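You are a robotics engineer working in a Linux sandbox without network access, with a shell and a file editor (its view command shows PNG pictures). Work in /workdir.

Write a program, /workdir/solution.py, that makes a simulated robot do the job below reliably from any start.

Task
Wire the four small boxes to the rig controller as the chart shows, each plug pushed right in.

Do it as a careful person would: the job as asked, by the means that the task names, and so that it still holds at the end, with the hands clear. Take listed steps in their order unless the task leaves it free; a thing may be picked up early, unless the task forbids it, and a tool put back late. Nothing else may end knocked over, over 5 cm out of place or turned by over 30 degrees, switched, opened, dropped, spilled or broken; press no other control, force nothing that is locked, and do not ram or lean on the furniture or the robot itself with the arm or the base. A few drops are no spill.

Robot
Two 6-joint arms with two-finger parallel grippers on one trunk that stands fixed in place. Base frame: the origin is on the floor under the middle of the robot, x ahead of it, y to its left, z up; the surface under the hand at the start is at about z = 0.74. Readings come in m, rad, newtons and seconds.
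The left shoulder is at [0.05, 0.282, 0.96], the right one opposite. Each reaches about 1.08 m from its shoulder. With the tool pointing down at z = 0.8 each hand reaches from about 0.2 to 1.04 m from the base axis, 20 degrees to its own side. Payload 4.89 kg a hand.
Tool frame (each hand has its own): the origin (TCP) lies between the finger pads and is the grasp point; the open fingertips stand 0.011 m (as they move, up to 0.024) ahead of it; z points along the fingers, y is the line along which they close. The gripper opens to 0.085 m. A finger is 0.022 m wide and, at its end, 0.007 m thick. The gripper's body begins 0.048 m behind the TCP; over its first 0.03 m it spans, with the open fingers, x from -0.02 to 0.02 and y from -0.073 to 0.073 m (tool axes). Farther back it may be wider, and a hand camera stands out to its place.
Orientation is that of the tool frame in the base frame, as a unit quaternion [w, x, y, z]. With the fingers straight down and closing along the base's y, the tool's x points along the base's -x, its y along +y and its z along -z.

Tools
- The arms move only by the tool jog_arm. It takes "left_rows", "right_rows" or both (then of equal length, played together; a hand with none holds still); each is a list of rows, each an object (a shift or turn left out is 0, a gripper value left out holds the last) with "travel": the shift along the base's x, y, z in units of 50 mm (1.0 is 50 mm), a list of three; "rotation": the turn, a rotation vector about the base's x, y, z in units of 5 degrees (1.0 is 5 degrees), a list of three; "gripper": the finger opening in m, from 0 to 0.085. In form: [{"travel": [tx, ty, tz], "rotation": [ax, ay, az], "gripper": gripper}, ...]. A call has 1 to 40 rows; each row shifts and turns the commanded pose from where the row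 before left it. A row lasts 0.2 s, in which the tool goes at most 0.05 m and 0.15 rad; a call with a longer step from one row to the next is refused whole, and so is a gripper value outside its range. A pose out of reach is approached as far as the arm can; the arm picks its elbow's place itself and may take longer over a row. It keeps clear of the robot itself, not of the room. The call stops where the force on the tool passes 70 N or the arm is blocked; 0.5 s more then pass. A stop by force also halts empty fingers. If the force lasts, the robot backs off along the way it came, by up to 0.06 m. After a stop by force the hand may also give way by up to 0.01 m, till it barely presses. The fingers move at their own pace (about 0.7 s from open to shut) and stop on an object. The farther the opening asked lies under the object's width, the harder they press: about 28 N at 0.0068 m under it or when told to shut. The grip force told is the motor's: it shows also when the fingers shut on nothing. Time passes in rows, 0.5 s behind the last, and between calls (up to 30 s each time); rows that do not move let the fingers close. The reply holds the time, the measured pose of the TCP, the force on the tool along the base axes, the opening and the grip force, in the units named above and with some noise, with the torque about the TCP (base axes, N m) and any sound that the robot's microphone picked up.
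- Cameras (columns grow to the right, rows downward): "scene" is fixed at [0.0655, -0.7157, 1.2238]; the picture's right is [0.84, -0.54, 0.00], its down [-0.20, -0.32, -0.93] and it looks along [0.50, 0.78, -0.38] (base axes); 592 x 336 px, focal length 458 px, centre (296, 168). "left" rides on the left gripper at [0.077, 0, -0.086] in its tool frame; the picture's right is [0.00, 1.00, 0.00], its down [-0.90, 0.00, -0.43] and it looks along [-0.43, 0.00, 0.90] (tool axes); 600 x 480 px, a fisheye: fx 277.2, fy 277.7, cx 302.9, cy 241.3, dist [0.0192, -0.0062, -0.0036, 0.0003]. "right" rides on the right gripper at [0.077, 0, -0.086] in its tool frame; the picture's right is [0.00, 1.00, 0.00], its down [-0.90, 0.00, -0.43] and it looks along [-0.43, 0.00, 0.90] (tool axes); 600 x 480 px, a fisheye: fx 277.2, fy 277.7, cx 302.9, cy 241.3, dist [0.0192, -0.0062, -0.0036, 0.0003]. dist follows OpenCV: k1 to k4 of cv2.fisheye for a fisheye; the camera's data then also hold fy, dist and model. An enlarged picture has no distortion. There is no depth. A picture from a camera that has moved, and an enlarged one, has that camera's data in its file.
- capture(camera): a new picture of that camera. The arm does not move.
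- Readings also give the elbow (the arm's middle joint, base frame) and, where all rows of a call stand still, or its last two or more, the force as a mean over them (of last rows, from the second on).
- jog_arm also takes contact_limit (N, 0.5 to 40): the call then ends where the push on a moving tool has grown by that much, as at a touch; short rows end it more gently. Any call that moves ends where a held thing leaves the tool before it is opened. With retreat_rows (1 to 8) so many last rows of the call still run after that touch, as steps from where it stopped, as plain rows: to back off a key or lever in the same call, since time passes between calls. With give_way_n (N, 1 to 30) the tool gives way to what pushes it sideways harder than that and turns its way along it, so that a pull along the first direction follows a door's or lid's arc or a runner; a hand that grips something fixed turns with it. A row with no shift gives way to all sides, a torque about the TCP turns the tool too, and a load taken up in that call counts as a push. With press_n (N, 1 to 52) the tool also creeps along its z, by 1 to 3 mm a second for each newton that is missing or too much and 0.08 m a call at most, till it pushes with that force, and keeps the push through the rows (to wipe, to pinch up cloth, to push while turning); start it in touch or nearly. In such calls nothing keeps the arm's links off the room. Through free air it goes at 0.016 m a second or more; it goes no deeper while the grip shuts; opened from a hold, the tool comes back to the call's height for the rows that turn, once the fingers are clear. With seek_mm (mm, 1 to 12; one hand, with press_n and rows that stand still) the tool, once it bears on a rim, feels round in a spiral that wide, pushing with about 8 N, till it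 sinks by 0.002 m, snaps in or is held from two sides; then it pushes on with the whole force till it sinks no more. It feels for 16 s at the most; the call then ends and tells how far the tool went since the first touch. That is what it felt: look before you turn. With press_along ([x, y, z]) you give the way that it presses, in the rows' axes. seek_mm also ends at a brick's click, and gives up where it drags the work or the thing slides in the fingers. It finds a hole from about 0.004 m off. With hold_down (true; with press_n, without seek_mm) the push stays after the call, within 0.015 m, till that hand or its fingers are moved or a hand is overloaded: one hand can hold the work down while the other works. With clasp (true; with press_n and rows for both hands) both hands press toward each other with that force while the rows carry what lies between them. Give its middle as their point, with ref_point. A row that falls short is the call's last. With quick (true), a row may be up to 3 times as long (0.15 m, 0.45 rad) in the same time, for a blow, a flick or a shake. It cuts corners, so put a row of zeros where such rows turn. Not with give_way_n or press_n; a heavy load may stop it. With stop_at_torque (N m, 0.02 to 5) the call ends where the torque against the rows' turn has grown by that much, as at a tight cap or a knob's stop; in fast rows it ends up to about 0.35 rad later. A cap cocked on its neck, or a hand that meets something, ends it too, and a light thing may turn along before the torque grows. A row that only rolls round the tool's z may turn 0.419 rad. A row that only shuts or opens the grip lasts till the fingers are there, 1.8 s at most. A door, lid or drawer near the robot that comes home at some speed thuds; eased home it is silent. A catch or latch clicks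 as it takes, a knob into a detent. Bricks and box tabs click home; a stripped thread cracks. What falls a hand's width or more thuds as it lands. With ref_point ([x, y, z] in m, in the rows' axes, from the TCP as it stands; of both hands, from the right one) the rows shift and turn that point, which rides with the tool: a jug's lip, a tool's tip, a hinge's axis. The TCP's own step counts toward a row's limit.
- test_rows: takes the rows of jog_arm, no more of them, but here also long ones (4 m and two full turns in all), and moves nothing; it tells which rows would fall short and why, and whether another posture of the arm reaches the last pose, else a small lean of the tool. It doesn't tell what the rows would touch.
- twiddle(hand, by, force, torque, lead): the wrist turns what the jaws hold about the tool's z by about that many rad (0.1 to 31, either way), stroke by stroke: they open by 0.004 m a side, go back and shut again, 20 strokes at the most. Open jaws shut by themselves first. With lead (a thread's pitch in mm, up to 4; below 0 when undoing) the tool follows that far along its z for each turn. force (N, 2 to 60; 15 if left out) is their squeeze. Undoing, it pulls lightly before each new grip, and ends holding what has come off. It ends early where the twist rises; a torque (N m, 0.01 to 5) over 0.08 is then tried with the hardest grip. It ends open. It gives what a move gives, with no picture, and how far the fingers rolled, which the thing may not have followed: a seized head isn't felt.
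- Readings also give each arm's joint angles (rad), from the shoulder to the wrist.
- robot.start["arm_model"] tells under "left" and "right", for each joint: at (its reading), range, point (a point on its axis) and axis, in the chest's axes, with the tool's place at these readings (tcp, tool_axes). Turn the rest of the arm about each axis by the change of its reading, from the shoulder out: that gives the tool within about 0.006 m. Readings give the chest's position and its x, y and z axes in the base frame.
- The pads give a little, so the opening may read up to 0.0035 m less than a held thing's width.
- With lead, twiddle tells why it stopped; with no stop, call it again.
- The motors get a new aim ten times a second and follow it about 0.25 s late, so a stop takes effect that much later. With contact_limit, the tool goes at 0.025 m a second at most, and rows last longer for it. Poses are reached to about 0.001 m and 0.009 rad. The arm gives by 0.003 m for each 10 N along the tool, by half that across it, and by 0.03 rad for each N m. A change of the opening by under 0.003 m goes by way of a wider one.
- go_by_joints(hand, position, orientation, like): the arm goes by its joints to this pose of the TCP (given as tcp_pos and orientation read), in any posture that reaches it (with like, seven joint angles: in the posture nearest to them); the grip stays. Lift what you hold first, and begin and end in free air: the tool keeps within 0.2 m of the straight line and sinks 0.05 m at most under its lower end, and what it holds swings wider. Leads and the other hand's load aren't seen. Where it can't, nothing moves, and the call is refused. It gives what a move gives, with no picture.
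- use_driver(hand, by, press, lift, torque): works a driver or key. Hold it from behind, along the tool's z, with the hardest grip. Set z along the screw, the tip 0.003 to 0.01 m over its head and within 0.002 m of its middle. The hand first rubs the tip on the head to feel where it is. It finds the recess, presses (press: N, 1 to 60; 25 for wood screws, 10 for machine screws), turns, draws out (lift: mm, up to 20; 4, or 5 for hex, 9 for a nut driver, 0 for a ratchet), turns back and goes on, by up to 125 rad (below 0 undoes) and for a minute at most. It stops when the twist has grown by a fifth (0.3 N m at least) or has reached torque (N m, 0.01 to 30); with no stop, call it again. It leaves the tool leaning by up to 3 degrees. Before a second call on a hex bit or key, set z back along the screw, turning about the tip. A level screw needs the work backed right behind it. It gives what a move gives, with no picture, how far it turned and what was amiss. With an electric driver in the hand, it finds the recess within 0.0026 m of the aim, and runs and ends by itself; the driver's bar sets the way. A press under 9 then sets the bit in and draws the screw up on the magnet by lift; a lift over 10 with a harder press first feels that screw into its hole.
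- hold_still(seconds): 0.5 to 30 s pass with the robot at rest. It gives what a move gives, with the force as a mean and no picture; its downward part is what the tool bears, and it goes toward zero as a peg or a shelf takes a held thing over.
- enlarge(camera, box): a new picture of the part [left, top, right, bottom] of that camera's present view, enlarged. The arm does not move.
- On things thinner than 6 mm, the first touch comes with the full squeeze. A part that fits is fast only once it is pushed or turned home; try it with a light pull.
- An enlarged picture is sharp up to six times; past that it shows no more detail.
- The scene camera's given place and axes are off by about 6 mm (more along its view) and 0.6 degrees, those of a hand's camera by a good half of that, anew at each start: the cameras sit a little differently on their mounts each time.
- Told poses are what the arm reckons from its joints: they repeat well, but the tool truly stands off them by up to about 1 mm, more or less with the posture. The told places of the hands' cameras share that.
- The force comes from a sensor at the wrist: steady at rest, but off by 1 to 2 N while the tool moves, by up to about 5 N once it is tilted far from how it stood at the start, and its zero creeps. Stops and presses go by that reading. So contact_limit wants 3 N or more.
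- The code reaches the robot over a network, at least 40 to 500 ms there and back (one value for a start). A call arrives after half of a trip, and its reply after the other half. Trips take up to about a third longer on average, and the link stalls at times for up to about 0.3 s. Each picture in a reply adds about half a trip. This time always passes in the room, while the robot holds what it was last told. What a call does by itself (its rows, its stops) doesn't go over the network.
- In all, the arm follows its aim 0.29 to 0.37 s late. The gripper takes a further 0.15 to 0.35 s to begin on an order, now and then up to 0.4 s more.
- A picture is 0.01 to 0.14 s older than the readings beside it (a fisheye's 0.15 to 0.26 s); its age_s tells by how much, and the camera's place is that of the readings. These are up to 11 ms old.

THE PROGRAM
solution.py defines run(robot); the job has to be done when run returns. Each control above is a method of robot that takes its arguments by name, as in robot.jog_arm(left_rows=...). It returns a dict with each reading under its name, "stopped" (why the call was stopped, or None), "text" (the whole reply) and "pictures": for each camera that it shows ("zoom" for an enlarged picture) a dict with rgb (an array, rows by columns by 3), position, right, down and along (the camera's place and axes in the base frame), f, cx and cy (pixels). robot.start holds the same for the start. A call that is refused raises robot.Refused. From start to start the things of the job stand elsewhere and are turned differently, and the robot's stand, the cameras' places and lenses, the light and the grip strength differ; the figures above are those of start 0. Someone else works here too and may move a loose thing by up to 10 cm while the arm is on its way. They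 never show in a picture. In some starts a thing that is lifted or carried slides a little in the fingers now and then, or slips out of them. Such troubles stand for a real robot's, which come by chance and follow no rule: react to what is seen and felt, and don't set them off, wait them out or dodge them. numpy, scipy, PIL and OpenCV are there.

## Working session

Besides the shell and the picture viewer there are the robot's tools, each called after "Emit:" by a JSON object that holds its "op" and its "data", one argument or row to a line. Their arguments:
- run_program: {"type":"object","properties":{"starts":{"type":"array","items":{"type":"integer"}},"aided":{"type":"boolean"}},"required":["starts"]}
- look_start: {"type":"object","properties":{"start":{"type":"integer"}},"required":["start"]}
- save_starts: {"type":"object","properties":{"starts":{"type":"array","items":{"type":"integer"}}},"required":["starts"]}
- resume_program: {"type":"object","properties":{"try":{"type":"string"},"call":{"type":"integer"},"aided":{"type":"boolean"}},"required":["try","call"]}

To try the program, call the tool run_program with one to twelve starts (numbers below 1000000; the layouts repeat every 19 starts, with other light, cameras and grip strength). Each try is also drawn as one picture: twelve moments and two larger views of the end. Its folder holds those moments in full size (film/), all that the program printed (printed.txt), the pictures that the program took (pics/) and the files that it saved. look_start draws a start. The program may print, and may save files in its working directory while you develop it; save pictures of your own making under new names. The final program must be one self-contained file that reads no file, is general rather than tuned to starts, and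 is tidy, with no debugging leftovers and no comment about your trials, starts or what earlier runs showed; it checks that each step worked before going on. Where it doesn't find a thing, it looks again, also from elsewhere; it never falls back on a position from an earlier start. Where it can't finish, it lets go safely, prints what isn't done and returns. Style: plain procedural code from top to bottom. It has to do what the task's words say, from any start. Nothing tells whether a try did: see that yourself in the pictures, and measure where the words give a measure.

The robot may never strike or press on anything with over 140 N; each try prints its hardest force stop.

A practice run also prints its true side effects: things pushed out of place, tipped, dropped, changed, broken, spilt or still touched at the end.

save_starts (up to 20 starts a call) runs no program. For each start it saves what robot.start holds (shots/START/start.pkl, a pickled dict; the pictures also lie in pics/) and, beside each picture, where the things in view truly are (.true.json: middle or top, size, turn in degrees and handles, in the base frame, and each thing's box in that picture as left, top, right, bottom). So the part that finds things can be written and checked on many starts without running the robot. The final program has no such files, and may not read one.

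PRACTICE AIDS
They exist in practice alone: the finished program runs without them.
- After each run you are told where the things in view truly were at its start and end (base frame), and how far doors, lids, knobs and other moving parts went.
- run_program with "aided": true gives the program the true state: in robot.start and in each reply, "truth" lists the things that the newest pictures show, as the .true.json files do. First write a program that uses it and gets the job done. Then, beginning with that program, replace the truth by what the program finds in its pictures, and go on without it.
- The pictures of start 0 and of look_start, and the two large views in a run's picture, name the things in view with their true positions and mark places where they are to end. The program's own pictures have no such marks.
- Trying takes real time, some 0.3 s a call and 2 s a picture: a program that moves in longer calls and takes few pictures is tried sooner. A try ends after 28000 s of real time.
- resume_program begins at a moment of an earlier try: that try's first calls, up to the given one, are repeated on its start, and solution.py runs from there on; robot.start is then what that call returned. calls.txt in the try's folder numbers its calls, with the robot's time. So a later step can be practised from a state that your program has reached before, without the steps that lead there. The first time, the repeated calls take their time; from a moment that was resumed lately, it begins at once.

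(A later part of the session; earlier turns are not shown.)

View /workdir/v/a.png

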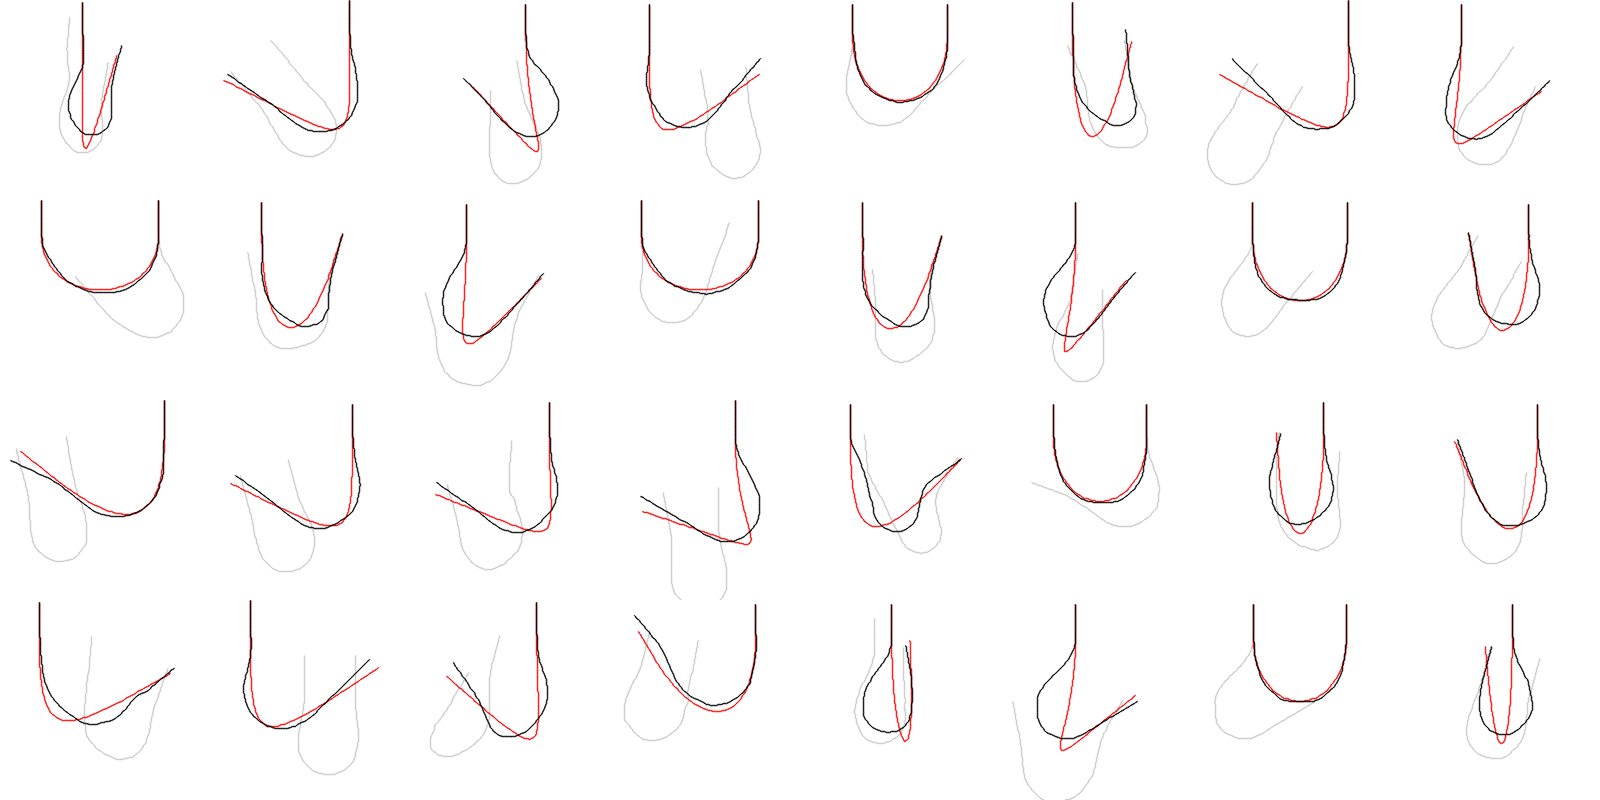

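```bash
cd /workdir && cat build.py && cat p1.py && cat dbg.py && cat p2.py
```

```text
import sys
final = "final" in sys.argv
parts = ["p1.py"] + ([] if final else ["dbg.py"]) + ["p2.py", "p3.py", "p4.py", "p5.py"] + [a for a in sys.argv[1:] if a.endswith(".py")]
text = "".join(open(p).read() for p in parts)
if final:
    text = "".join(l for l in text.splitlines(True) if not l.rstrip().endswith("#DBG"))
open("solution.py", "w").write(text)
compile(text, "solution.py", "exec")
print(len(text.splitlines()), "lines")
"""Wire the four small boxes to the rig controller.

The program finds the rig, then repeats: look at the leads from above, plan an order in which no finger
meets another lead and no two leads get knotted, and make the plan's first move.

Lengths are in metres. Once the rig is found, places are given in its frame: the origin lies on the table
under the middle of the controller's front, x points into the sockets, y to the left and z up. A plug's
place is (x, y, z, yaw) of the middle of its body.
"""
from collections import Counter
from dataclasses import dataclass
from functools import lru_cache
from heapq import heappop, heappush
from itertools import combinations, count, product
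from types import SimpleNamespace

import cv2
import numpy as np
from scipy import ndimage, sparse
from scipy.optimize import least_squares
from scipy.sparse.csgraph import dijkstra
from scipy.spatial.transform import Rotation

# The chart: each lead's two sockets (left one first), with the sizes of its plugs and of the sockets' rims.
LEADS = {
    "blue": {"sockets": ("FORCE", "B"), "width": 0.015, "height": 0.015, "pin": 0.030, "rim": (0.0081,)},
    "white": {"sockets": ("CAMERA", "C"), "width": 0.018, "height": 0.012, "pin": 0.009, "rim": (0.0138, 0.0063)},
    "green": {"sockets": ("D", "GRIPPER"), "width": 0.016, "height": 0.014, "pin": 0.013, "rim": (0.0136, 0.0097)},
    "orange": {"sockets": ("F", "STOP"), "width": 0.013, "height": 0.013, "pin": 0.0095, "rim": (0.0072,)},
}
COLOUR_OF = {name: colour for colour, lead in LEADS.items() for name in lead["sockets"]}
SOCKET_Y = {"FORCE": 0.2555, "CAMERA": 0.178, "B": 0.06, "C": 0.02,
            "D": -0.02, "F": -0.10, "GRIPPER": -0.178, "STOP": -0.2555}
SOCKET_Z, RIG_TOP, TABLE_Z = 0.040, 0.095, 0.74
BODY, BOOT, CABLE = 0.032, 0.010, 0.30
GRIP_BACK, FINGER_PLAY, FINGER_TIP = 0.006, 0.005, 0.024
AHEAD, LEFT, UP = np.eye(3)


# ---------------------------------------------------------------- geometry and pictures

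def turned(yaw, pitch=0.0):
    """Axes turned about the vertical and then raised at the front."""
    return Rotation.from_euler("ZY", [yaw, -pitch]).as_matrix()


def tool_axes(yaw, tilt=0.0):
    """The tool pointing down, with its camera behind it and its fingers leaning forward by the tilt."""
    return turned(yaw, tilt) @ np.diag([-1.0, 1.0, -1.0])


def heading(yaw):
    return np.array([np.cos(yaw), np.sin(yaw)])


def wrapped(angle):
    return (angle + np.pi) % (2 * np.pi) - np.pi


def ramp(value, low, high):
    return np.clip((value - low) / (high - low), 0.0, 1.0)


def plane(xs, ys, z):
    x, y = np.meshgrid(xs, ys, indexing="ij")
    return np.dstack([x, y, np.full_like(x, z)])


def socket_place(name):
    return np.array([0.0, SOCKET_Y[name], SOCKET_Z])


def home_place(name):
    return -BODY / 2, SOCKET_Y[name], SOCKET_Z, 0.0


def is_lying(place):
    return place[2] < SOCKET_Z / 2


def project(pic, points):
    """Pixels at which a picture shows these points."""
    c = (np.asarray(points) - pic["position"]) @ pic["axes"]
    if pic.get("model") == "fisheye":
        radius = np.maximum(np.hypot(c[..., 0], c[..., 1]), 1e-9)
        angle = np.arctan2(radius, c[..., 2])
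        scale = angle * np.polyval([*pic["dist"][::-1], 1.0], angle ** 2) / radius
    else:
        scale = 1.0 / np.maximum(c[..., 2], 1e-6)
    return np.stack([pic["cx"] + pic["f"] * c[..., 0] * scale,
                     pic["cy"] + pic.get("fy", pic["f"]) * c[..., 1] * scale], axis=-1)


def sample(image, pixels):
    pixels = np.asarray(pixels, np.float32)
    return cv2.remap(image, pixels[..., 0], pixels[..., 1], cv2.INTER_LINEAR, borderMode=cv2.BORDER_REPLICATE)


def log_colours(pic):
    return np.log(cv2.GaussianBlur(pic["rgb"].astype(np.float32), (0, 0), 0.7) + 8.0)


def at_height(points, eye, seen_at, height):
    """Where the lines of sight through points (x, y) at one height pass another height."""
    return eye[:2] + (points - eye[:2]) * np.asarray((eye[2] - height) / (eye[2] - seen_at))[..., None]


import pickle, time
LOG = open("log.txt", "w")
DATA = {"zooms": [], "surveys": 0}
def log(*a, quiet=False):
    if not quiet:
        print(*[np.round(np.asarray(x, float), 4).tolist() if isinstance(x, (np.ndarray, float, np.floating, tuple)) else x for x in a], file=LOG, flush=True)
def note(hand, options):
    r = hand.reply
    extra = [l[:110] for l in r["text"].split("\n") if not l.startswith(("left", "right", "chest", "t:"))]
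    if extra or "press_n" in options:
        log("      jog", r["t"], tool_pose(hand)[0], "F", reading(hand, "force"), reading(hand, "opening"), extra)
def true_plugs(hand, reply):
    out = []
    for x in reply.get("truth", []):
        if "plug" in x["name"]:
            c = x["name"].split()[0]; yaw = np.radians(x["yaw"] + 90)
            p = (np.array(x["centre"]) + np.r_[heading(yaw), 0] * (0.005 - LEADS[c]["pin"] / 2) - hand.origin) @ hand.frame
            out.append((c, np.r_[p, wrapped(yaw)], x["tilt"], x["foot_top_z"]))
    return out
def keep(hand, reply):
    import sys
    pic = placed(hand, reply["pictures"]["zoom"])
    who = sys._getframe(2).f_code.co_name
    DATA["zooms"].append(dict({k: v for k, v in pic.items() if k != "rgb"}, truth=true_plugs(hand, reply), who=who, hand=hand.name, tcp=tool_pose(hand)[0], t=hand.reply["t"]))
    pickle.dump(DATA, open("data.pkl", "wb"))
def tag(**k):
    DATA["zooms"][-1].update(k); pickle.dump(DATA, open("data.pkl", "wb"))
def err(label, colour, place):
    T = [t for t in DATA["zooms"][-1]["truth"] if t[0] == colour]
    if T:
        t = min(T, key=lambda t: np.linalg.norm(t[1][:3] - np.array(place[:3])))
        log("      true-" + label, np.round((t[1][:3] - np.array(place[:3])) @ turned(place[3]) * 1000, 1), round(float(np.degrees(wrapped(t[1][3] - place[3]))), 1), "tilt", t[2], "thick", round((t[3][1] - t[3][0]) * 1000))
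def draw(hand, tiles, maps, leads):
    ground = plane(*[corner + MAP_STEP * np.arange(n) for corner, n in zip(MAP_CORNER, MAP_SHAPE)], MAP_Z)
    im = np.hstack([sample(t["rgb"], project(t, g)) for t, g in zip(tiles, np.split(ground, 2, axis=1))])[..., ::-1].copy()
    sc = np.clip(sum(maps[c][..., None] * np.array(k) for c, k in zip(LEADS, [(200, 60, 0), (150, 150, 150), (0, 150, 0), (0, 90, 200)])), 0, 255).astype(np.uint8)
    for lead in leads:
        if lead:
            flat = at_height(lead.line[:, :2], tiles[0]["position"], lead.line[:, 2], MAP_Z)
            cv2.polylines(sc, [np.int32((flat - MAP_CORNER)[:, ::-1] / MAP_STEP)], False, (0, 255, 255), 1)
    cv2.imwrite("s%02d.jpg" % DATA["surveys"], np.vstack([im[::-1, ::-1], sc[::-1, ::-1]]))
    log("survey", DATA["surveys"], hand.reply["t"], " ".join("?" if l is None else l.colour[0] + str([("in" if not is_lying(e) else (round(e[0] * 1000), round(e[1] * 1000), round(np.degrees(e[3])))) for e in l.ends]).replace(" ", "") + "L%d" % (1000 * np.linalg.norm(np.diff(l.line[PLUG_POINTS:-PLUG_POINTS, :3], axis=0), axis=1).sum()) for l in leads))
    DATA["surveys"] += 1


# ---------------------------------------------------------------- moving and looking

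def new_hand(robot, name, side):
    """A hand's last readings, the frame it works in, and its camera in the tool's frame."""
    hand = SimpleNamespace(robot=robot, name=name, side=side, reply=robot.start,
                           origin=np.zeros(3), frame=np.eye(3), mount=np.zeros(6))
    position, axes = tool_pose(hand)
    pic = placed(hand, robot.start["pictures"][name])
    hand.lens = dict(pic, position=(pic["position"] - position) @ axes, axes=axes.T @ pic["axes"], tool=np.eye(3))
    return hand


def reading(hand, name):
    return hand.reply[f"{hand.name}_{name}"]


def tool_pose(hand):
    axes = Rotation.from_quat(np.roll(reading(hand, "orientation"), -1)).as_matrix()
    return (np.asarray(reading(hand, "tcp_pos")) - hand.origin) @ hand.frame, hand.frame.T @ axes


def jog(hand, rows, **options):
    hand.reply = hand.robot.jog_arm(**{f"{hand.name}_rows": rows}, **options)
    note(hand, options)  #DBG
    return hand.reply


def move(hand, stops, step=0.04, opening=None, **options):
    """Go through (position, axes) stops in straight lines, and tell whether the last one was reached."""
    rows = []
    for (position, axes), (next_position, next_axes) in zip([tool_pose(hand)] + stops, stops):
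        shift = hand.frame @ (next_position - position)
        turn = hand.frame @ Rotation.from_matrix(next_axes @ axes.T).as_rotvec()
        parts = int(max(np.linalg.norm(shift) / step, np.linalg.norm(turn) / 0.12)) + 1
        row = {"travel": (shift / parts / 0.05).tolist(), "rotation": (np.degrees(turn) / parts / 5).tolist()}
        rows += [row if opening is None else dict(row, gripper=opening)] * parts
    for first in range(0, len(rows), 40):
        if jog(hand, rows[first:first + 40], **options)["stopped"]:
            return False
    return np.linalg.norm(tool_pose(hand)[0] - stops[-1][0]) < 0.005


def travel(hand, position, axes, opening=None):
    """Go to a pose by way of a height at which the fingers pass over the rig."""
    here, here_axes = tool_pose(hand)
    clear = TABLE_Z - hand.origin[2] + RIG_TOP + 0.05
    stops = [(np.r_[here[:2], max(here[2], clear)], here_axes), (np.r_[position[:2], max(position[2], clear)], axes)]
    return move(hand, stops + [(np.asarray(position), axes)], opening=opening)


def park(hand):
    travel(hand, (np.array([0.42, 0.45 * hand.side, 1.02]) - hand.origin) @ hand.frame, tool_axes(0.0))


def remounted(pic, mount):
    """The picture with its camera shifted and turned on the tool by a small correction."""
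    tool = pic["tool"]
    turn = tool @ Rotation.from_rotvec(mount[3:]).as_matrix() @ tool.T
    return dict(pic, position=pic["position"] + tool @ mount[:3], axes=turn @ pic["axes"])


def placed(hand, pic):
    """The picture with its camera's place and axes in the hand's frame."""
    axes = hand.frame.T @ np.column_stack([pic["right"], pic["down"], pic["along"]])
    position = (np.asarray(pic["position"]) - hand.origin) @ hand.frame
    return remounted(dict(pic, position=position, axes=axes, tool=tool_pose(hand)[1]), hand.mount)


def zoom(hand, point, size):
    """An enlarged picture of so many pixels round a point, taken at rest."""
    hand.reply = hand.robot.hold_still(seconds=0.5)
    position, axes = tool_pose(hand)
    pixel = project(remounted(hand.lens, hand.mount), (np.asarray(point) - position) @ axes)
    left, top = np.clip(pixel - size / 2, 0, np.array(hand.lens["rgb"].shape[1::-1]) - size).astype(int).tolist()
    reply = hand.robot.enlarge(camera=hand.name, box=[left, top, left + size, top + size])
    keep(hand, reply)  #DBG
    return placed(hand, reply["pictures"]["zoom"])


# ---------------------------------------------------------------- finding the rig

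def match_boxes(pics):
    """The rig's (x, y, yaw) at which its blue, red and yellow boxes best fit the pictures, and how well."""
    across, height = [g.ravel() for g in np.meshgrid(np.linspace(-0.025, 0.025, 5), [0.004, 0.012, 0.025, 0.06])]
    maps = []
    for pic in pics:
        colours = log_colours(pic)
        table = sample(colours, project(pic, plane(np.arange(0.33, 0.52, 0.004), np.arange(-0.25, 0.25, 0.004), TABLE_Z)))
        r, g, b = np.moveaxis(colours - np.median(table[table[..., 1] > 3.5], axis=0), -1, 0)
        lit = np.maximum(np.maximum(r, g), b) > -1.3
        maps.append({"FORCE": ramp(b - r, 0.25, 0.55) * lit, "GRIPPER": ramp(r - g, 0.6, 0.9) * lit,
                     "STOP": ramp(g - b, 0.5, 0.8) * (r - g < 0.7) * lit})
    best = np.array([0.58, 0.0, 0.0])
    for spans, counts in (((0.22, 0.3, 0.24), (38, 51, 13)), ((0.014, 0.014, 0.04), (15, 15, 17))):
        grid = np.meshgrid(*[middle + np.linspace(-span, span, n) for middle, span, n in zip(best, spans, counts)])
        x, y, yaw = [g.ravel() for g in grid]
        ahead = np.stack([np.cos(yaw), np.sin(yaw), 0 * yaw], axis=-1)[:, None]
        middle = np.stack([x, y, np.full_like(x, TABLE_Z)], axis=-1)[:, None]
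        scores = 0.0
        for (pic, shown), name in product(zip(pics, maps), maps[0]):
            foot = middle + (SOCKET_Y[name] + across[:, None]) * np.cross(UP, ahead)
            face, before = foot + height[:, None] * UP, foot[:, :10] - height[:10, None] * ahead
            on_face, on_table = [sample(np.float32(shown[name]), project(pic, p)).mean(1) for p in (face, before)]
            scores = scores + (on_face - on_table) / (3 * len(pics))
        best = np.array([x, y, yaw])[:, scores.argmax()]
    return best, scores.max()


def find_socket(pic, name):
    """The pixel of a socket's middle, from its bright rim; None if it doesn't show."""
    rim, step, reach = LEADS[COLOUR_OF[name]]["rim"], 0.00015, 100
    half = int((max(rim) / 2 + 0.0015) / step)
    across, height = np.meshgrid(*[np.arange(-half - reach, half + reach + 1) * step] * 2)
    pixels = project(pic, socket_place(name) + across[..., None] * LEFT + height[..., None] * UP)
    seen = sample(log_colours(pic).mean(2), pixels)
    across, height = across[reach:-reach, reach:-reach], height[reach:-reach, reach:-reach]
    if len(rim) == 1:
        out = np.hypot(across, height) - rim[0] / 2
    else:
        out = np.maximum(abs(across) - rim[0] / 2, abs(height) - rim[1] / 2)
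    matches = []
    for panel in (0.0, 0.4, 1.0):
        model = cv2.GaussianBlur(np.float32(np.where(abs(out) < 0.0003, 1.0, panel * (out > 0))), (0, 0), 1.2)
        matches.append(cv2.matchTemplate(seen, model, cv2.TM_CCOEFF_NORMED, mask=np.float32(abs(out) < 0.0014)))
    match = np.nan_to_num(matches, posinf=0.0, neginf=0.0).max(axis=0)
    row, col = np.unravel_index(match.argmax(), match.shape)
    return pixels[row + half, col + half] if 0.7 < match[row, col] < 1.01 else None


def measure_rig(hand):
    """Look at the sockets from several sides, and fit the rig's frame and the camera's mount to what is seen."""
    names = ("FORCE", "CAMERA", "B") if hand.side > 0 else ("STOP", "GRIPPER", "F")
    sights = []
    for y, back, yaw, tilt in ((0.25, 0.04, -30, 25), (0.16, 0.08, 0, 0), (0.14, 0.04, 0, 38),
                               (0.10, 0.04, 30, 15), (0.07, 0.03, 0, 15)):
        travel(hand, [-back, hand.side * y, 0.135], tool_axes(np.radians(hand.side * yaw), np.radians(tilt)), 0.085)
        for name in names:
            if abs(SOCKET_Y[name] - hand.side * y) < 0.14:
                pic = zoom(hand, socket_place(name), 100)
                pixel = find_socket(pic, name)
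                if pixel is not None:
                    sights.append((name, pic, pixel))
    if len(sights) < 6:
        return False

    def misfit(v):
        return np.concatenate([v[4:] / 0.004] + [
            (project(remounted(pic, v[4:]), v[:3] + turned(v[3]) @ socket_place(name)) - pixel) / pic["f"] / 0.0012
            for name, pic, pixel in sights])

    fit = least_squares(misfit, np.zeros(10), x_scale=1e-3, loss="soft_l1", f_scale=2.0)
    log("rig", hand.name, len(sights), fit.x * 1000, np.sort(abs(fit.fun))[[len(fit.fun) // 2, -1]])  #DBG
    if np.median(abs(fit.fun)) > 2.0:
        return False
    hand.origin, hand.frame, hand.mount = hand.origin + hand.frame @ fit.x[:3], hand.frame @ turned(fit.x[3]), fit.x[4:]
    log("   origin", hand.origin)  #DBG
    return True


def find_rig(hands):
    """Give each hand the rig's frame, trying from other places if the rig isn't made out."""
    for x, y, z in ((0.42, 0.02, 0.98), (0.36, 0.12, 1.05), (0.46, -0.08, 1.05)):
        pics = []
        for hand in hands:
            hand.origin, hand.frame, hand.mount = np.zeros(3), np.eye(3), np.zeros(6)
            here, axes = tool_pose(hand)
            move(hand, [(np.array([x, here[1], here[2]]), axes), (np.array([x, y + 0.17 * hand.side, z]), tool_axes(0.0))])
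        for hand in hands:
            pics.append(placed(hand, hand.robot.capture(camera=hand.name)["pictures"][hand.name]))
        (rig_x, rig_y, rig_yaw), score = match_boxes(pics)
        log("rough", np.array([rig_x, rig_y, rig_yaw, score]))  #DBG
        if score < 0.25:
            continue
        for hand in hands:
            hand.origin, hand.frame = np.array([rig_x, rig_y, TABLE_Z]), turned(rig_yaw)
            park(hand)
        measured = []
        for hand in hands:
            measured.append(measure_rig(hand))
            park(hand)
        if all(measured):
            return True
    return False
```

```bash
cd /workdir && cat p3.py
```

```text
# ---------------------------------------------------------------- seeing the leads from above

MAP_CORNER, MAP_SHAPE, MAP_STEP, MAP_Z = np.array([-0.37, -0.38]), (380, 760), 0.001, 0.005
PLUG_POINTS, CABLE_POINTS = 16, 76


@dataclass(eq=False)
class Lead:
    """A lead's two plug places, and points (x, y, z, half width) along it from one pin's tip to the other's."""
    colour: str
    ends: tuple
    line: np.ndarray
    seen: bool


def colour_scores(seen, step, table):
    """How much each cell of a map of log colours looks like each lead; table marks cells that are mostly table.
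    A lead ends where its tint falls to half of the strongest nearby, so glare and shade matter little."""
    def square(size):
        return np.ones((int(size / step) | 1,) * 2, np.uint8)

    level = np.median(seen[table], axis=0)
    r, g, b = np.moveaxis(seen - level, -1, 0)
    light = (r + b) / 2
    usual = cv2.medianBlur(np.uint8(np.clip(light * 100 + 150, 0, 255)), len(square(0.06))) / 100 - 1.495
    around = np.maximum(np.maximum(usual, cv2.morphologyEx(light, cv2.MORPH_OPEN, square(0.028))), -0.15)
    headroom = np.log(263) - level[::2].mean() - around
    tints = {"blue": (np.minimum(b - r, 2.5 * (b - g)), 0.45),
             "white": (np.minimum(light - around, 4 * (np.minimum(r, b + 0.06) - g)), np.clip(0.5 * headroom, 0.06, 0.18)),
             "green": (np.minimum(g - r, 2.5 * (g - b)), 0.18),
             "orange": (np.minimum(r - g, 2.5 * (g - b)), 0.22)}
    return {colour: np.float32(ramp(tint / np.maximum(cv2.dilate(tint, square(0.007)), least), 0.35, 0.65))
            for colour, (tint, least) in tints.items()}


def lead_maps(tiles):
    """One map of the table for each lead's colour, from pictures of its right and left half."""
    ground = plane(*[corner + MAP_STEP * np.arange(n) for corner, n in zip(MAP_CORNER, MAP_SHAPE)], MAP_Z)
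    halves = [colour_scores(sample(log_colours(pic), project(pic, part)), MAP_STEP,
                            (abs(part[..., 0] + 0.14) < 0.11) & (abs(part[..., 1]) < 0.3))
              for pic, part in zip(tiles, np.split(ground, 2, axis=1))]
    return {colour: np.hstack([half[colour] for half in halves]) * (ground[..., 0] < 0) for colour in LEADS}


def on_map(image, points):
    return ndimage.map_coordinates(image, ((np.asarray(points) - MAP_CORNER) / MAP_STEP).T, order=1)


def lying_plugs(maps, colour, taken):
    """The best matches (x, y, yaw) of a plug's outline on the map, apart from those that are already taken."""
    hidden = np.maximum.reduce([maps[other] for other in LEADS if other != colour])
    own, hidden = [cv2.resize(m, None, fx=0.5, fy=0.5, interpolation=cv2.INTER_AREA) for m in (maps[colour], hidden)]
    x, y = np.meshgrid(*[np.arange(-20, 21) * 2 * MAP_STEP] * 2, indexing="ij")
    best, best_yaw = np.zeros_like(own), np.zeros_like(own)
    for yaw in np.radians(np.arange(-180, 180, 5)):
        along, across = x * np.cos(yaw) + y * np.sin(yaw), abs(y * np.cos(yaw) - x * np.sin(yaw))
        out = np.maximum(abs(along) - BODY / 2, across - LEADS[colour]["width"] / 2)
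        body = ramp(-out, -0.001, 0.001) * (1 + (across > 0.0035))
        tail = ramp(-across, -0.003, -0.001) * (along < -BODY / 2) * (along > -0.036)
        margin = ramp(out, 0.001, 0.003) * (out < 0.007) * (across > 0.006)
        front = (along > BODY / 2 + 0.002) * (along < 0.036) * (across < 0.003)
        inside = 0.7 * body / body.sum() + 0.3 * tail / tail.sum()
        outside = 0.8 * margin / margin.sum() + 0.1 * front / front.sum()
        match = cv2.filter2D(own, -1, inside - outside) + 0.4 * cv2.filter2D(hidden, -1, inside)
        best_yaw[match > best] = yaw
        best = np.maximum(best, match)
    cells = plane(*[c + MAP_STEP * (2 * np.arange(n) + 0.5) for c, n in zip(MAP_CORNER, own.shape)], 0.0)[..., :2]
    best[cells[..., 0] < -0.29] = 0.0
    plugs = []
    while len(taken) + len(plugs) < 2:
        for plug in taken + plugs:
            along, across = np.moveaxis((cells - plug[:2]) @ turned(plug[2])[:2, :2], -1, 0)
            best[(abs(along + 0.004) < 0.034) & (abs(across) < 0.012)] = 0.0
        cell = np.unravel_index(best.argmax(), best.shape)
        log("      match", colour, cells[cell], best[cell], quiet=best[cell] > 0.7)  #DBG
        if best[cell] < 0.5:
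            break
        plugs.append(np.r_[cells[cell], best_yaw[cell]])
    return plugs


def resampled(line, points):
    run = np.r_[0, np.cumsum(np.linalg.norm(np.diff(line, axis=0), axis=1))]
    return np.stack([np.interp(np.linspace(0, run[-1], points), run, column) for column in line.T], axis=1)


def trace_cable(maps, colour, start, end):
    """The cheapest way on the map along the lead's colour from one boot to the other."""
    lit = np.maximum(cv2.GaussianBlur(maps[colour], (0, 0), 1.0), 0.2 * np.maximum.reduce(list(maps.values())))
    cost = 1.0 / (0.005 + lit.ravel() ** 2)
    cell = np.arange(cost.size).reshape(MAP_SHAPE)
    links = [(cell[1:], cell[:-1], 1.0), (cell[:, 1:], cell[:, :-1], 1.0),
             (cell[1:, 1:], cell[:-1, :-1], 1.41), (cell[1:, :-1], cell[:-1, 1:], 1.41)]
    weights = np.concatenate([(step * (cost[a] + cost[b])).ravel() for a, b, step in links])
    pairs = tuple(np.concatenate([link[k].ravel() for link in links]) for k in (0, 1))
    first, last = [cell[tuple(np.clip((p - MAP_CORNER) / MAP_STEP, 0, np.array(MAP_SHAPE) - 1).astype(int))]
                   for p in (start, end)]
    graph = sparse.csr_matrix((weights, pairs), (cost.size, cost.size))
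    before = dijkstra(graph, directed=False, indices=last, return_predecessors=True)[1]
    way = [first]
    while way[-1] != last:
        way.append(before[way[-1]])
    line = MAP_CORNER + MAP_STEP * np.stack(np.unravel_index(way, MAP_SHAPE), axis=1)
    return resampled(ndimage.gaussian_filter1d(line, 4, axis=0, mode="nearest"), CABLE_POINTS)


def boot_of(place):
    return np.array(place[:2]) - (BODY / 2 + BOOT) * heading(place[3])


def cable_heights(ends):
    """A cable leaves each plug level and sags to the table."""
    run = np.linspace(0, CABLE, CABLE_POINTS)
    return 0.002 + sum((end[2] - 0.002) * np.cos(np.pi / 2 * ramp(s, 0.0, 0.03 + 3.3 * end[2])) ** 2
                       for end, s in zip(ends, (run, run[::-1])))


def lead_through(colour, ends, cable, seen):
    along = np.linspace(BODY / 2 + LEADS[colour]["pin"], -BODY / 2 - BOOT, PLUG_POINTS, endpoint=False)
    half = np.where(abs(along) <= BODY / 2, LEADS[colour]["width"] / 2, 0.004)
    first, last = [np.c_[end[:2] + np.outer(along, heading(end[3])), np.full_like(along, end[2]), half] for end in ends]
    middle = np.c_[cable, cable_heights(ends), np.full(CABLE_POINTS, 0.002)]
    return Lead(colour, tuple(ends), np.vstack([first, middle, last[::-1]]), seen)


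def crossings(a, b):
    """For each crossing of two lines: the nearest point of each, and from which side (1 or -1) b passes a."""
    da, db, gap = np.diff(a[:, :2], axis=0)[:, None], np.diff(b[:, :2], axis=0), b[:-1, :2] - a[:-1, None, :2]
    det, s, t = [u[..., 0] * v[..., 1] - u[..., 1] * v[..., 0] for u, v in ((da, db), (gap, db), (gap, da))]
    s, t = [share / np.where(det == 0, 1e-15, det) for share in (s, t)]
    return [(i + round(s[i, j]), j + round(t[i, j]), int(np.sign(det[i, j])))
            for i, j in zip(*np.nonzero((s >= 0) & (s < 1) & (t >= 0) & (t < 1)))]


def read_lead(maps, eye, colour, tried):
    """A lead as the maps show it; only a socket that was tried can hold a plug. None if a plug doesn't show."""
    ends, taken = [None, None], []
    for end, name in enumerate(LEADS[colour]["sockets"]):
        if name in tried:
            body = plane(-np.arange(0.014, 0.065, 0.001), SOCKET_Y[name] + np.array([-0.0045, 0.0, 0.0045]), 0.0)
            body = at_height(body[..., :2], eye, SOCKET_Z + 0.004, MAP_Z)
            shown = ndimage.uniform_filter1d(on_map(maps[colour], body).mean(axis=0), 15)
            log("      socket", name, shown.max(), quiet=shown.max() > 0.85)  #DBG
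            if shown.max() > 0.65:
                ends[end] = home_place(name)
                taken.append(np.r_[at_height(np.array(ends[end][:2]), eye, SOCKET_Z, MAP_Z), 0.0])
    height = LEADS[colour]["height"] / 2
    for plug in lying_plugs(maps, colour, taken):
        ends[ends.index(None)] = (*at_height(plug[:2], eye, MAP_Z, height), height, plug[2])
    if None in ends:
        return None
    cable = trace_cable(maps, colour, *[at_height(boot_of(end), eye, end[2], MAP_Z) for end in ends])
    cable = at_height(cable, eye, MAP_Z, cable_heights(ends))
    x, y = np.vstack([ends[0][:2], cable, ends[1][:2]]).T
    if not taken and x @ np.roll(y, -1) < y @ np.roll(x, -1):
        ends, cable = ends[::-1], cable[::-1]
    return lead_through(colour, ends, cable, True)


def read_crossings(maps, eye, leads):
    """For each lead, the signed count of its passes under each other lead; the upper line is raised there."""
    under = Counter()
    for a, b in combinations(leads, 2):
        flat = [at_height(lead.line[:, :2], eye, lead.line[:, 2], MAP_Z) for lead in (a, b)]
        for i, j, side in crossings(*flat):
            shown = []
            for lead, line, k in zip((a, b), flat, (i, j)):
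                on_plug = min(k, len(line) - 1 - k) < PLUG_POINTS
                shown.append(max(on_map(maps[lead.colour], [(flat[0][i] + flat[1][j]) / 2])[0], 0.35 * on_plug))
            (top, k), (low, n) = ((a, i), (b, j)) if shown[0] > shown[1] else ((b, j), (a, i))
            under[low.colour, top.colour] += side
            log("   cross", top.colour, k, "over", low.colour, n, side, np.array(shown))  #DBG
            draped = low.line[n, 2:].sum() + 0.002 - 0.15 * np.linalg.norm(top.line[:, :2] - top.line[k, :2], axis=1)
            top.line[:, 2] = np.maximum(top.line[:, 2], draped)
    return under


def survey(hand, tried):
    """The four leads and their crossings, seen from above; from other places too if a plug doesn't show."""
    for x, y, z in ((-0.06, 0.0, 0.415), (0.0, 0.1, 0.45), (-0.1, -0.1, 0.45)):
        travel(hand, [x, y, z], tool_axes(0.0))
        tiles = [zoom(hand, [-0.17, side * 0.175, 0.0], 220 + int(300 * abs(y))) for side in (-1, 1)]
        maps, eye = lead_maps(tiles), tiles[0]["position"]
        leads = tuple(read_lead(maps, eye, colour, tried) for colour in LEADS)
        draw(hand, tiles, maps, leads)  #DBG
        if None not in leads:
            return leads, read_crossings(maps, eye, leads)
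    return None, None
```

```bash
cd /workdir && cat p4.py
```

```text
# ---------------------------------------------------------------- planning the next move

# Corners of the gripper's front in the tool's frame, and the pairs of leads as (lower, upper).
GRIPPER_FRONT = np.array([(x, side * y, z) for side in (-1, 1) for x, y, z in (
    (-0.011, 0.021, 0.024), (-0.02, 0.04, -0.025), (-0.02, 0.066, -0.055), (-0.037, 0.066, -0.07))])
PAIRS = [(a, b) for a in LEADS for b in LEADS if a != b]


def grip_position(place, tilt, lift):
    """Where the TCP holds a plug, with the fingertips that far above the plug's underside."""
    height = FINGER_TIP * np.cos(tilt) + 0.011 * np.sin(tilt) + lift - min(place[2], 0.0075)
    return place[:3] - GRIP_BACK * turned(place[3])[:, 0] - tool_axes(place[3], tilt)[:, 2] * height / np.cos(tilt)


@lru_cache(maxsize=None)
def clear_tilt(place):
    """The least tilt at which the gripper on a plug keeps off the rig; None if there is none."""
    for tilt in np.radians([6, 12, 18, 24, 30]):
        corners = grip_position(place, tilt, 0.0) + GRIPPER_FRONT @ tool_axes(place[3], tilt).T
        if abs(place[3]) < 2.4 and corners[corners[:, 2] < RIG_TOP, 0].max() < -0.004:
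            return tilt
    return None


@lru_cache(maxsize=None)
def foreseen(colour, ends):
    """A lead whose cable bends smoothly between its plugs."""
    t = np.linspace(0, 1, CABLE_POINTS)[:, None]
    (first, last), (out, back) = [boot_of(end) for end in ends], [heading(end[3]) for end in ends]
    straight, bow = first + (last - first) * t * t * (3 - 2 * t), 3 * t * (1 - t) * ((1 - t) * out + t * back)
    reaches = np.linspace(0.02, 0.3, 8)
    lengths = np.linalg.norm(np.diff(straight - reaches[:, None, None] * bow, axis=1), axis=-1).sum(axis=1)
    return lead_through(colour, ends, resampled(straight - np.interp(CABLE, lengths, reaches) * bow, CABLE_POINTS), False)


def beside(anchor, end, ahead, aside, height):
    """The place of a loose plug so far ahead and aside of the lead's other plug, turned as its cable turns it."""
    side = -1 if end else 1
    splay = np.radians(250 * aside + 500 * max(-ahead, 0.05) - 40)
    x, y = anchor[:2] + ahead * heading(anchor[3]) + side * aside * heading(anchor[3] + np.pi / 2)
    return x, y, height, anchor[3] + side * splay


@lru_cache(maxsize=None)
def moved(lead, end, place):
    """The lead once one end is taken to a place: a loose other end is dragged if far off, and springs outward."""
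    other = lead.ends[1 - end]
    if is_lying(other):
        ahead, aside, _ = np.subtract(other[:3], place[:3]) @ turned(place[3]) * [1, 1 if end else -1, 0]
        ahead, aside = np.array([ahead, aside]) * min(1.0, 0.22 / np.hypot(ahead, aside))
        spring = 0.5 * max(-0.6 * ahead - aside, 0.0)
        other = beside(place, 1 - end, ahead + spring, aside + spring, other[2])
    return foreseen(lead.colour, (other, place) if end else (place, other))


@lru_cache(maxsize=None)
def room_beside(colour, place, lead):
    """How near a lead's raised parts, and its flat lying parts, come to a plug and the open fingers round it."""
    line = lead.line
    if place in lead.ends:
        line = line[:-PLUG_POINTS - 12] if lead.ends.index(place) else line[PLUG_POINTS + 12:]
    x, y, z, half = line.T
    cos, sin = heading(place[3])
    along, across = (x - place[0]) * cos + (y - place[1]) * sin, abs((y - place[1]) * cos - (x - place[0]) * sin)
    width, pin = LEADS[colour]["width"], LEADS[colour]["pin"]
    span = width / 2 + FINGER_PLAY + 0.007 + 0.4 * np.maximum(z - place[2] - 0.02, 0.0)
    gaps = np.minimum(np.maximum(abs(along + GRIP_BACK) - 0.012, across - span),
                      np.maximum(abs(along - pin / 2) - (BODY + pin) / 2 + 0.003, across)) - half
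    flat = (z < 0.0035) & lead.seen
    return gaps[~flat & (z > place[2] - 0.015)].min(initial=1.0), gaps[flat & is_lying(place)].min(initial=1.0)


def crowding(colour, place, lead, certain):
    """The trouble that a lead is likely to make for fingers at a place."""
    raised, flat = room_beside(colour, place, lead)
    margin = 0.008 if certain or not is_lying(place) else 0.02
    return 3.0 * min(max(1 - raised / margin, 0.0), 1.2) ** 2 + 0.2 * (flat < 0.003) + 8.0 * (certain and raised < 0.002)


@lru_cache(maxsize=None)
def winding(a, b):
    """The signed count of two leads' crossings."""
    return sum(side for _, _, side in crossings(*[np.vstack([lead.line[:-1:3], lead.line[-1]]) for lead in (a, b)]))


def after_move(leads, under, step):
    """The leads and crossings after a move, and the trouble it risks, counted in extra moves. A carried plug passes
    over all else, so its lead stays under what it was under; leads that each pass under the other are knotted."""
    index, end, place = step
    lead, colour = leads[index], leads[index].colour
    start, new = lead.ends[end], moved(lead, end, place)
    trouble = 3.0 * (clear_tilt(start) is None) + 0.3 * (abs(start[3]) > 1.2) + crowding(colour, start, lead, lead.seen)
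    under = dict(under)
    for k, other in enumerate(leads):
        if k != index:
            trouble += crowding(colour, start, other, lead.seen and other.seen) + crowding(colour, place, other, other.seen)
            beneath, total = under[colour, other.colour], winding(new, other) if index < k else winding(other, new)
            under[other.colour, colour] = total - beneath
            trouble += 0.1 * (beneath != 0 and any(map(is_lying, other.ends)))
            if beneath and total != beneath:
                trouble += 0.5 if any(map(is_lying, new.ends + other.ends)) else 8.0
    return leads[:index] + (new,) + leads[index + 1:], under, trouble


def plugging_moves(leads):
    return [(index, end, home_place(LEADS[lead.colour]["sockets"][end]))
            for index, lead in enumerate(leads) for end in (0, 1) if is_lying(lead.ends[end])]


def laying_moves(leads, index, end, history):
    """Moves that lay a plug down at a fresh spot from which its cable won't pull or spring it away."""
    lead, other = leads[index], leads[index].ends[1 - end]
    used = np.array([lead.ends[end]] + [step[2] for step in history if step[:2] == (index, end)])
    moves = []
    for ahead, aside in product(np.arange(-0.08 if is_lying(other) else -0.14, 0.07, 0.02), np.arange(0.05, 0.2, 0.02)):
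        place = beside(other, end, ahead, aside, LEADS[lead.colour]["height"] / 2)
        at_ease = aside > -0.7 * ahead and np.hypot(ahead, aside) < 0.21 and abs(place[3]) < 1.1
        fresh = np.linalg.norm(used[:, :2] - place[:2], axis=1).min() > 0.015
        if at_ease and fresh and -0.2 < place[0] < -0.04 - LEADS[lead.colour]["pin"] and abs(place[1]) < 0.28:
            moves.append((index, end, place))
    return moves


def best_move(leads, under, choices, history):
    """Of the choices, the move after which the rest is plugged in with the least trouble."""
    queue, known, serial = [], set(), count()
    repeats = Counter(step[:2] for step in history)
    for step in choices:
        index, end, place = step
        *state, trouble = after_move(leads, {pair: under[pair] for pair in PAIRS}, step)
        if is_lying(place):
            trouble += 1.0 if is_lying(leads[index].ends[end]) else 2.5
        heappush(queue, (1.05 * trouble + 0.1 * repeats[index, end], -next(serial), step, *state))
    while queue:
        cost, _, first, leads, under = heappop(queue)
        key = (leads, *under.values())
        if key not in known:
            known.add(key)
            if not plugging_moves(leads):
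                log("   plan", len(known), "cost", cost)  #DBG
                return first
            for step in plugging_moves(leads):
                *state, trouble = after_move(leads, under, step)
                heappush(queue, (cost + trouble, -next(serial), first, *state))
    return None
```

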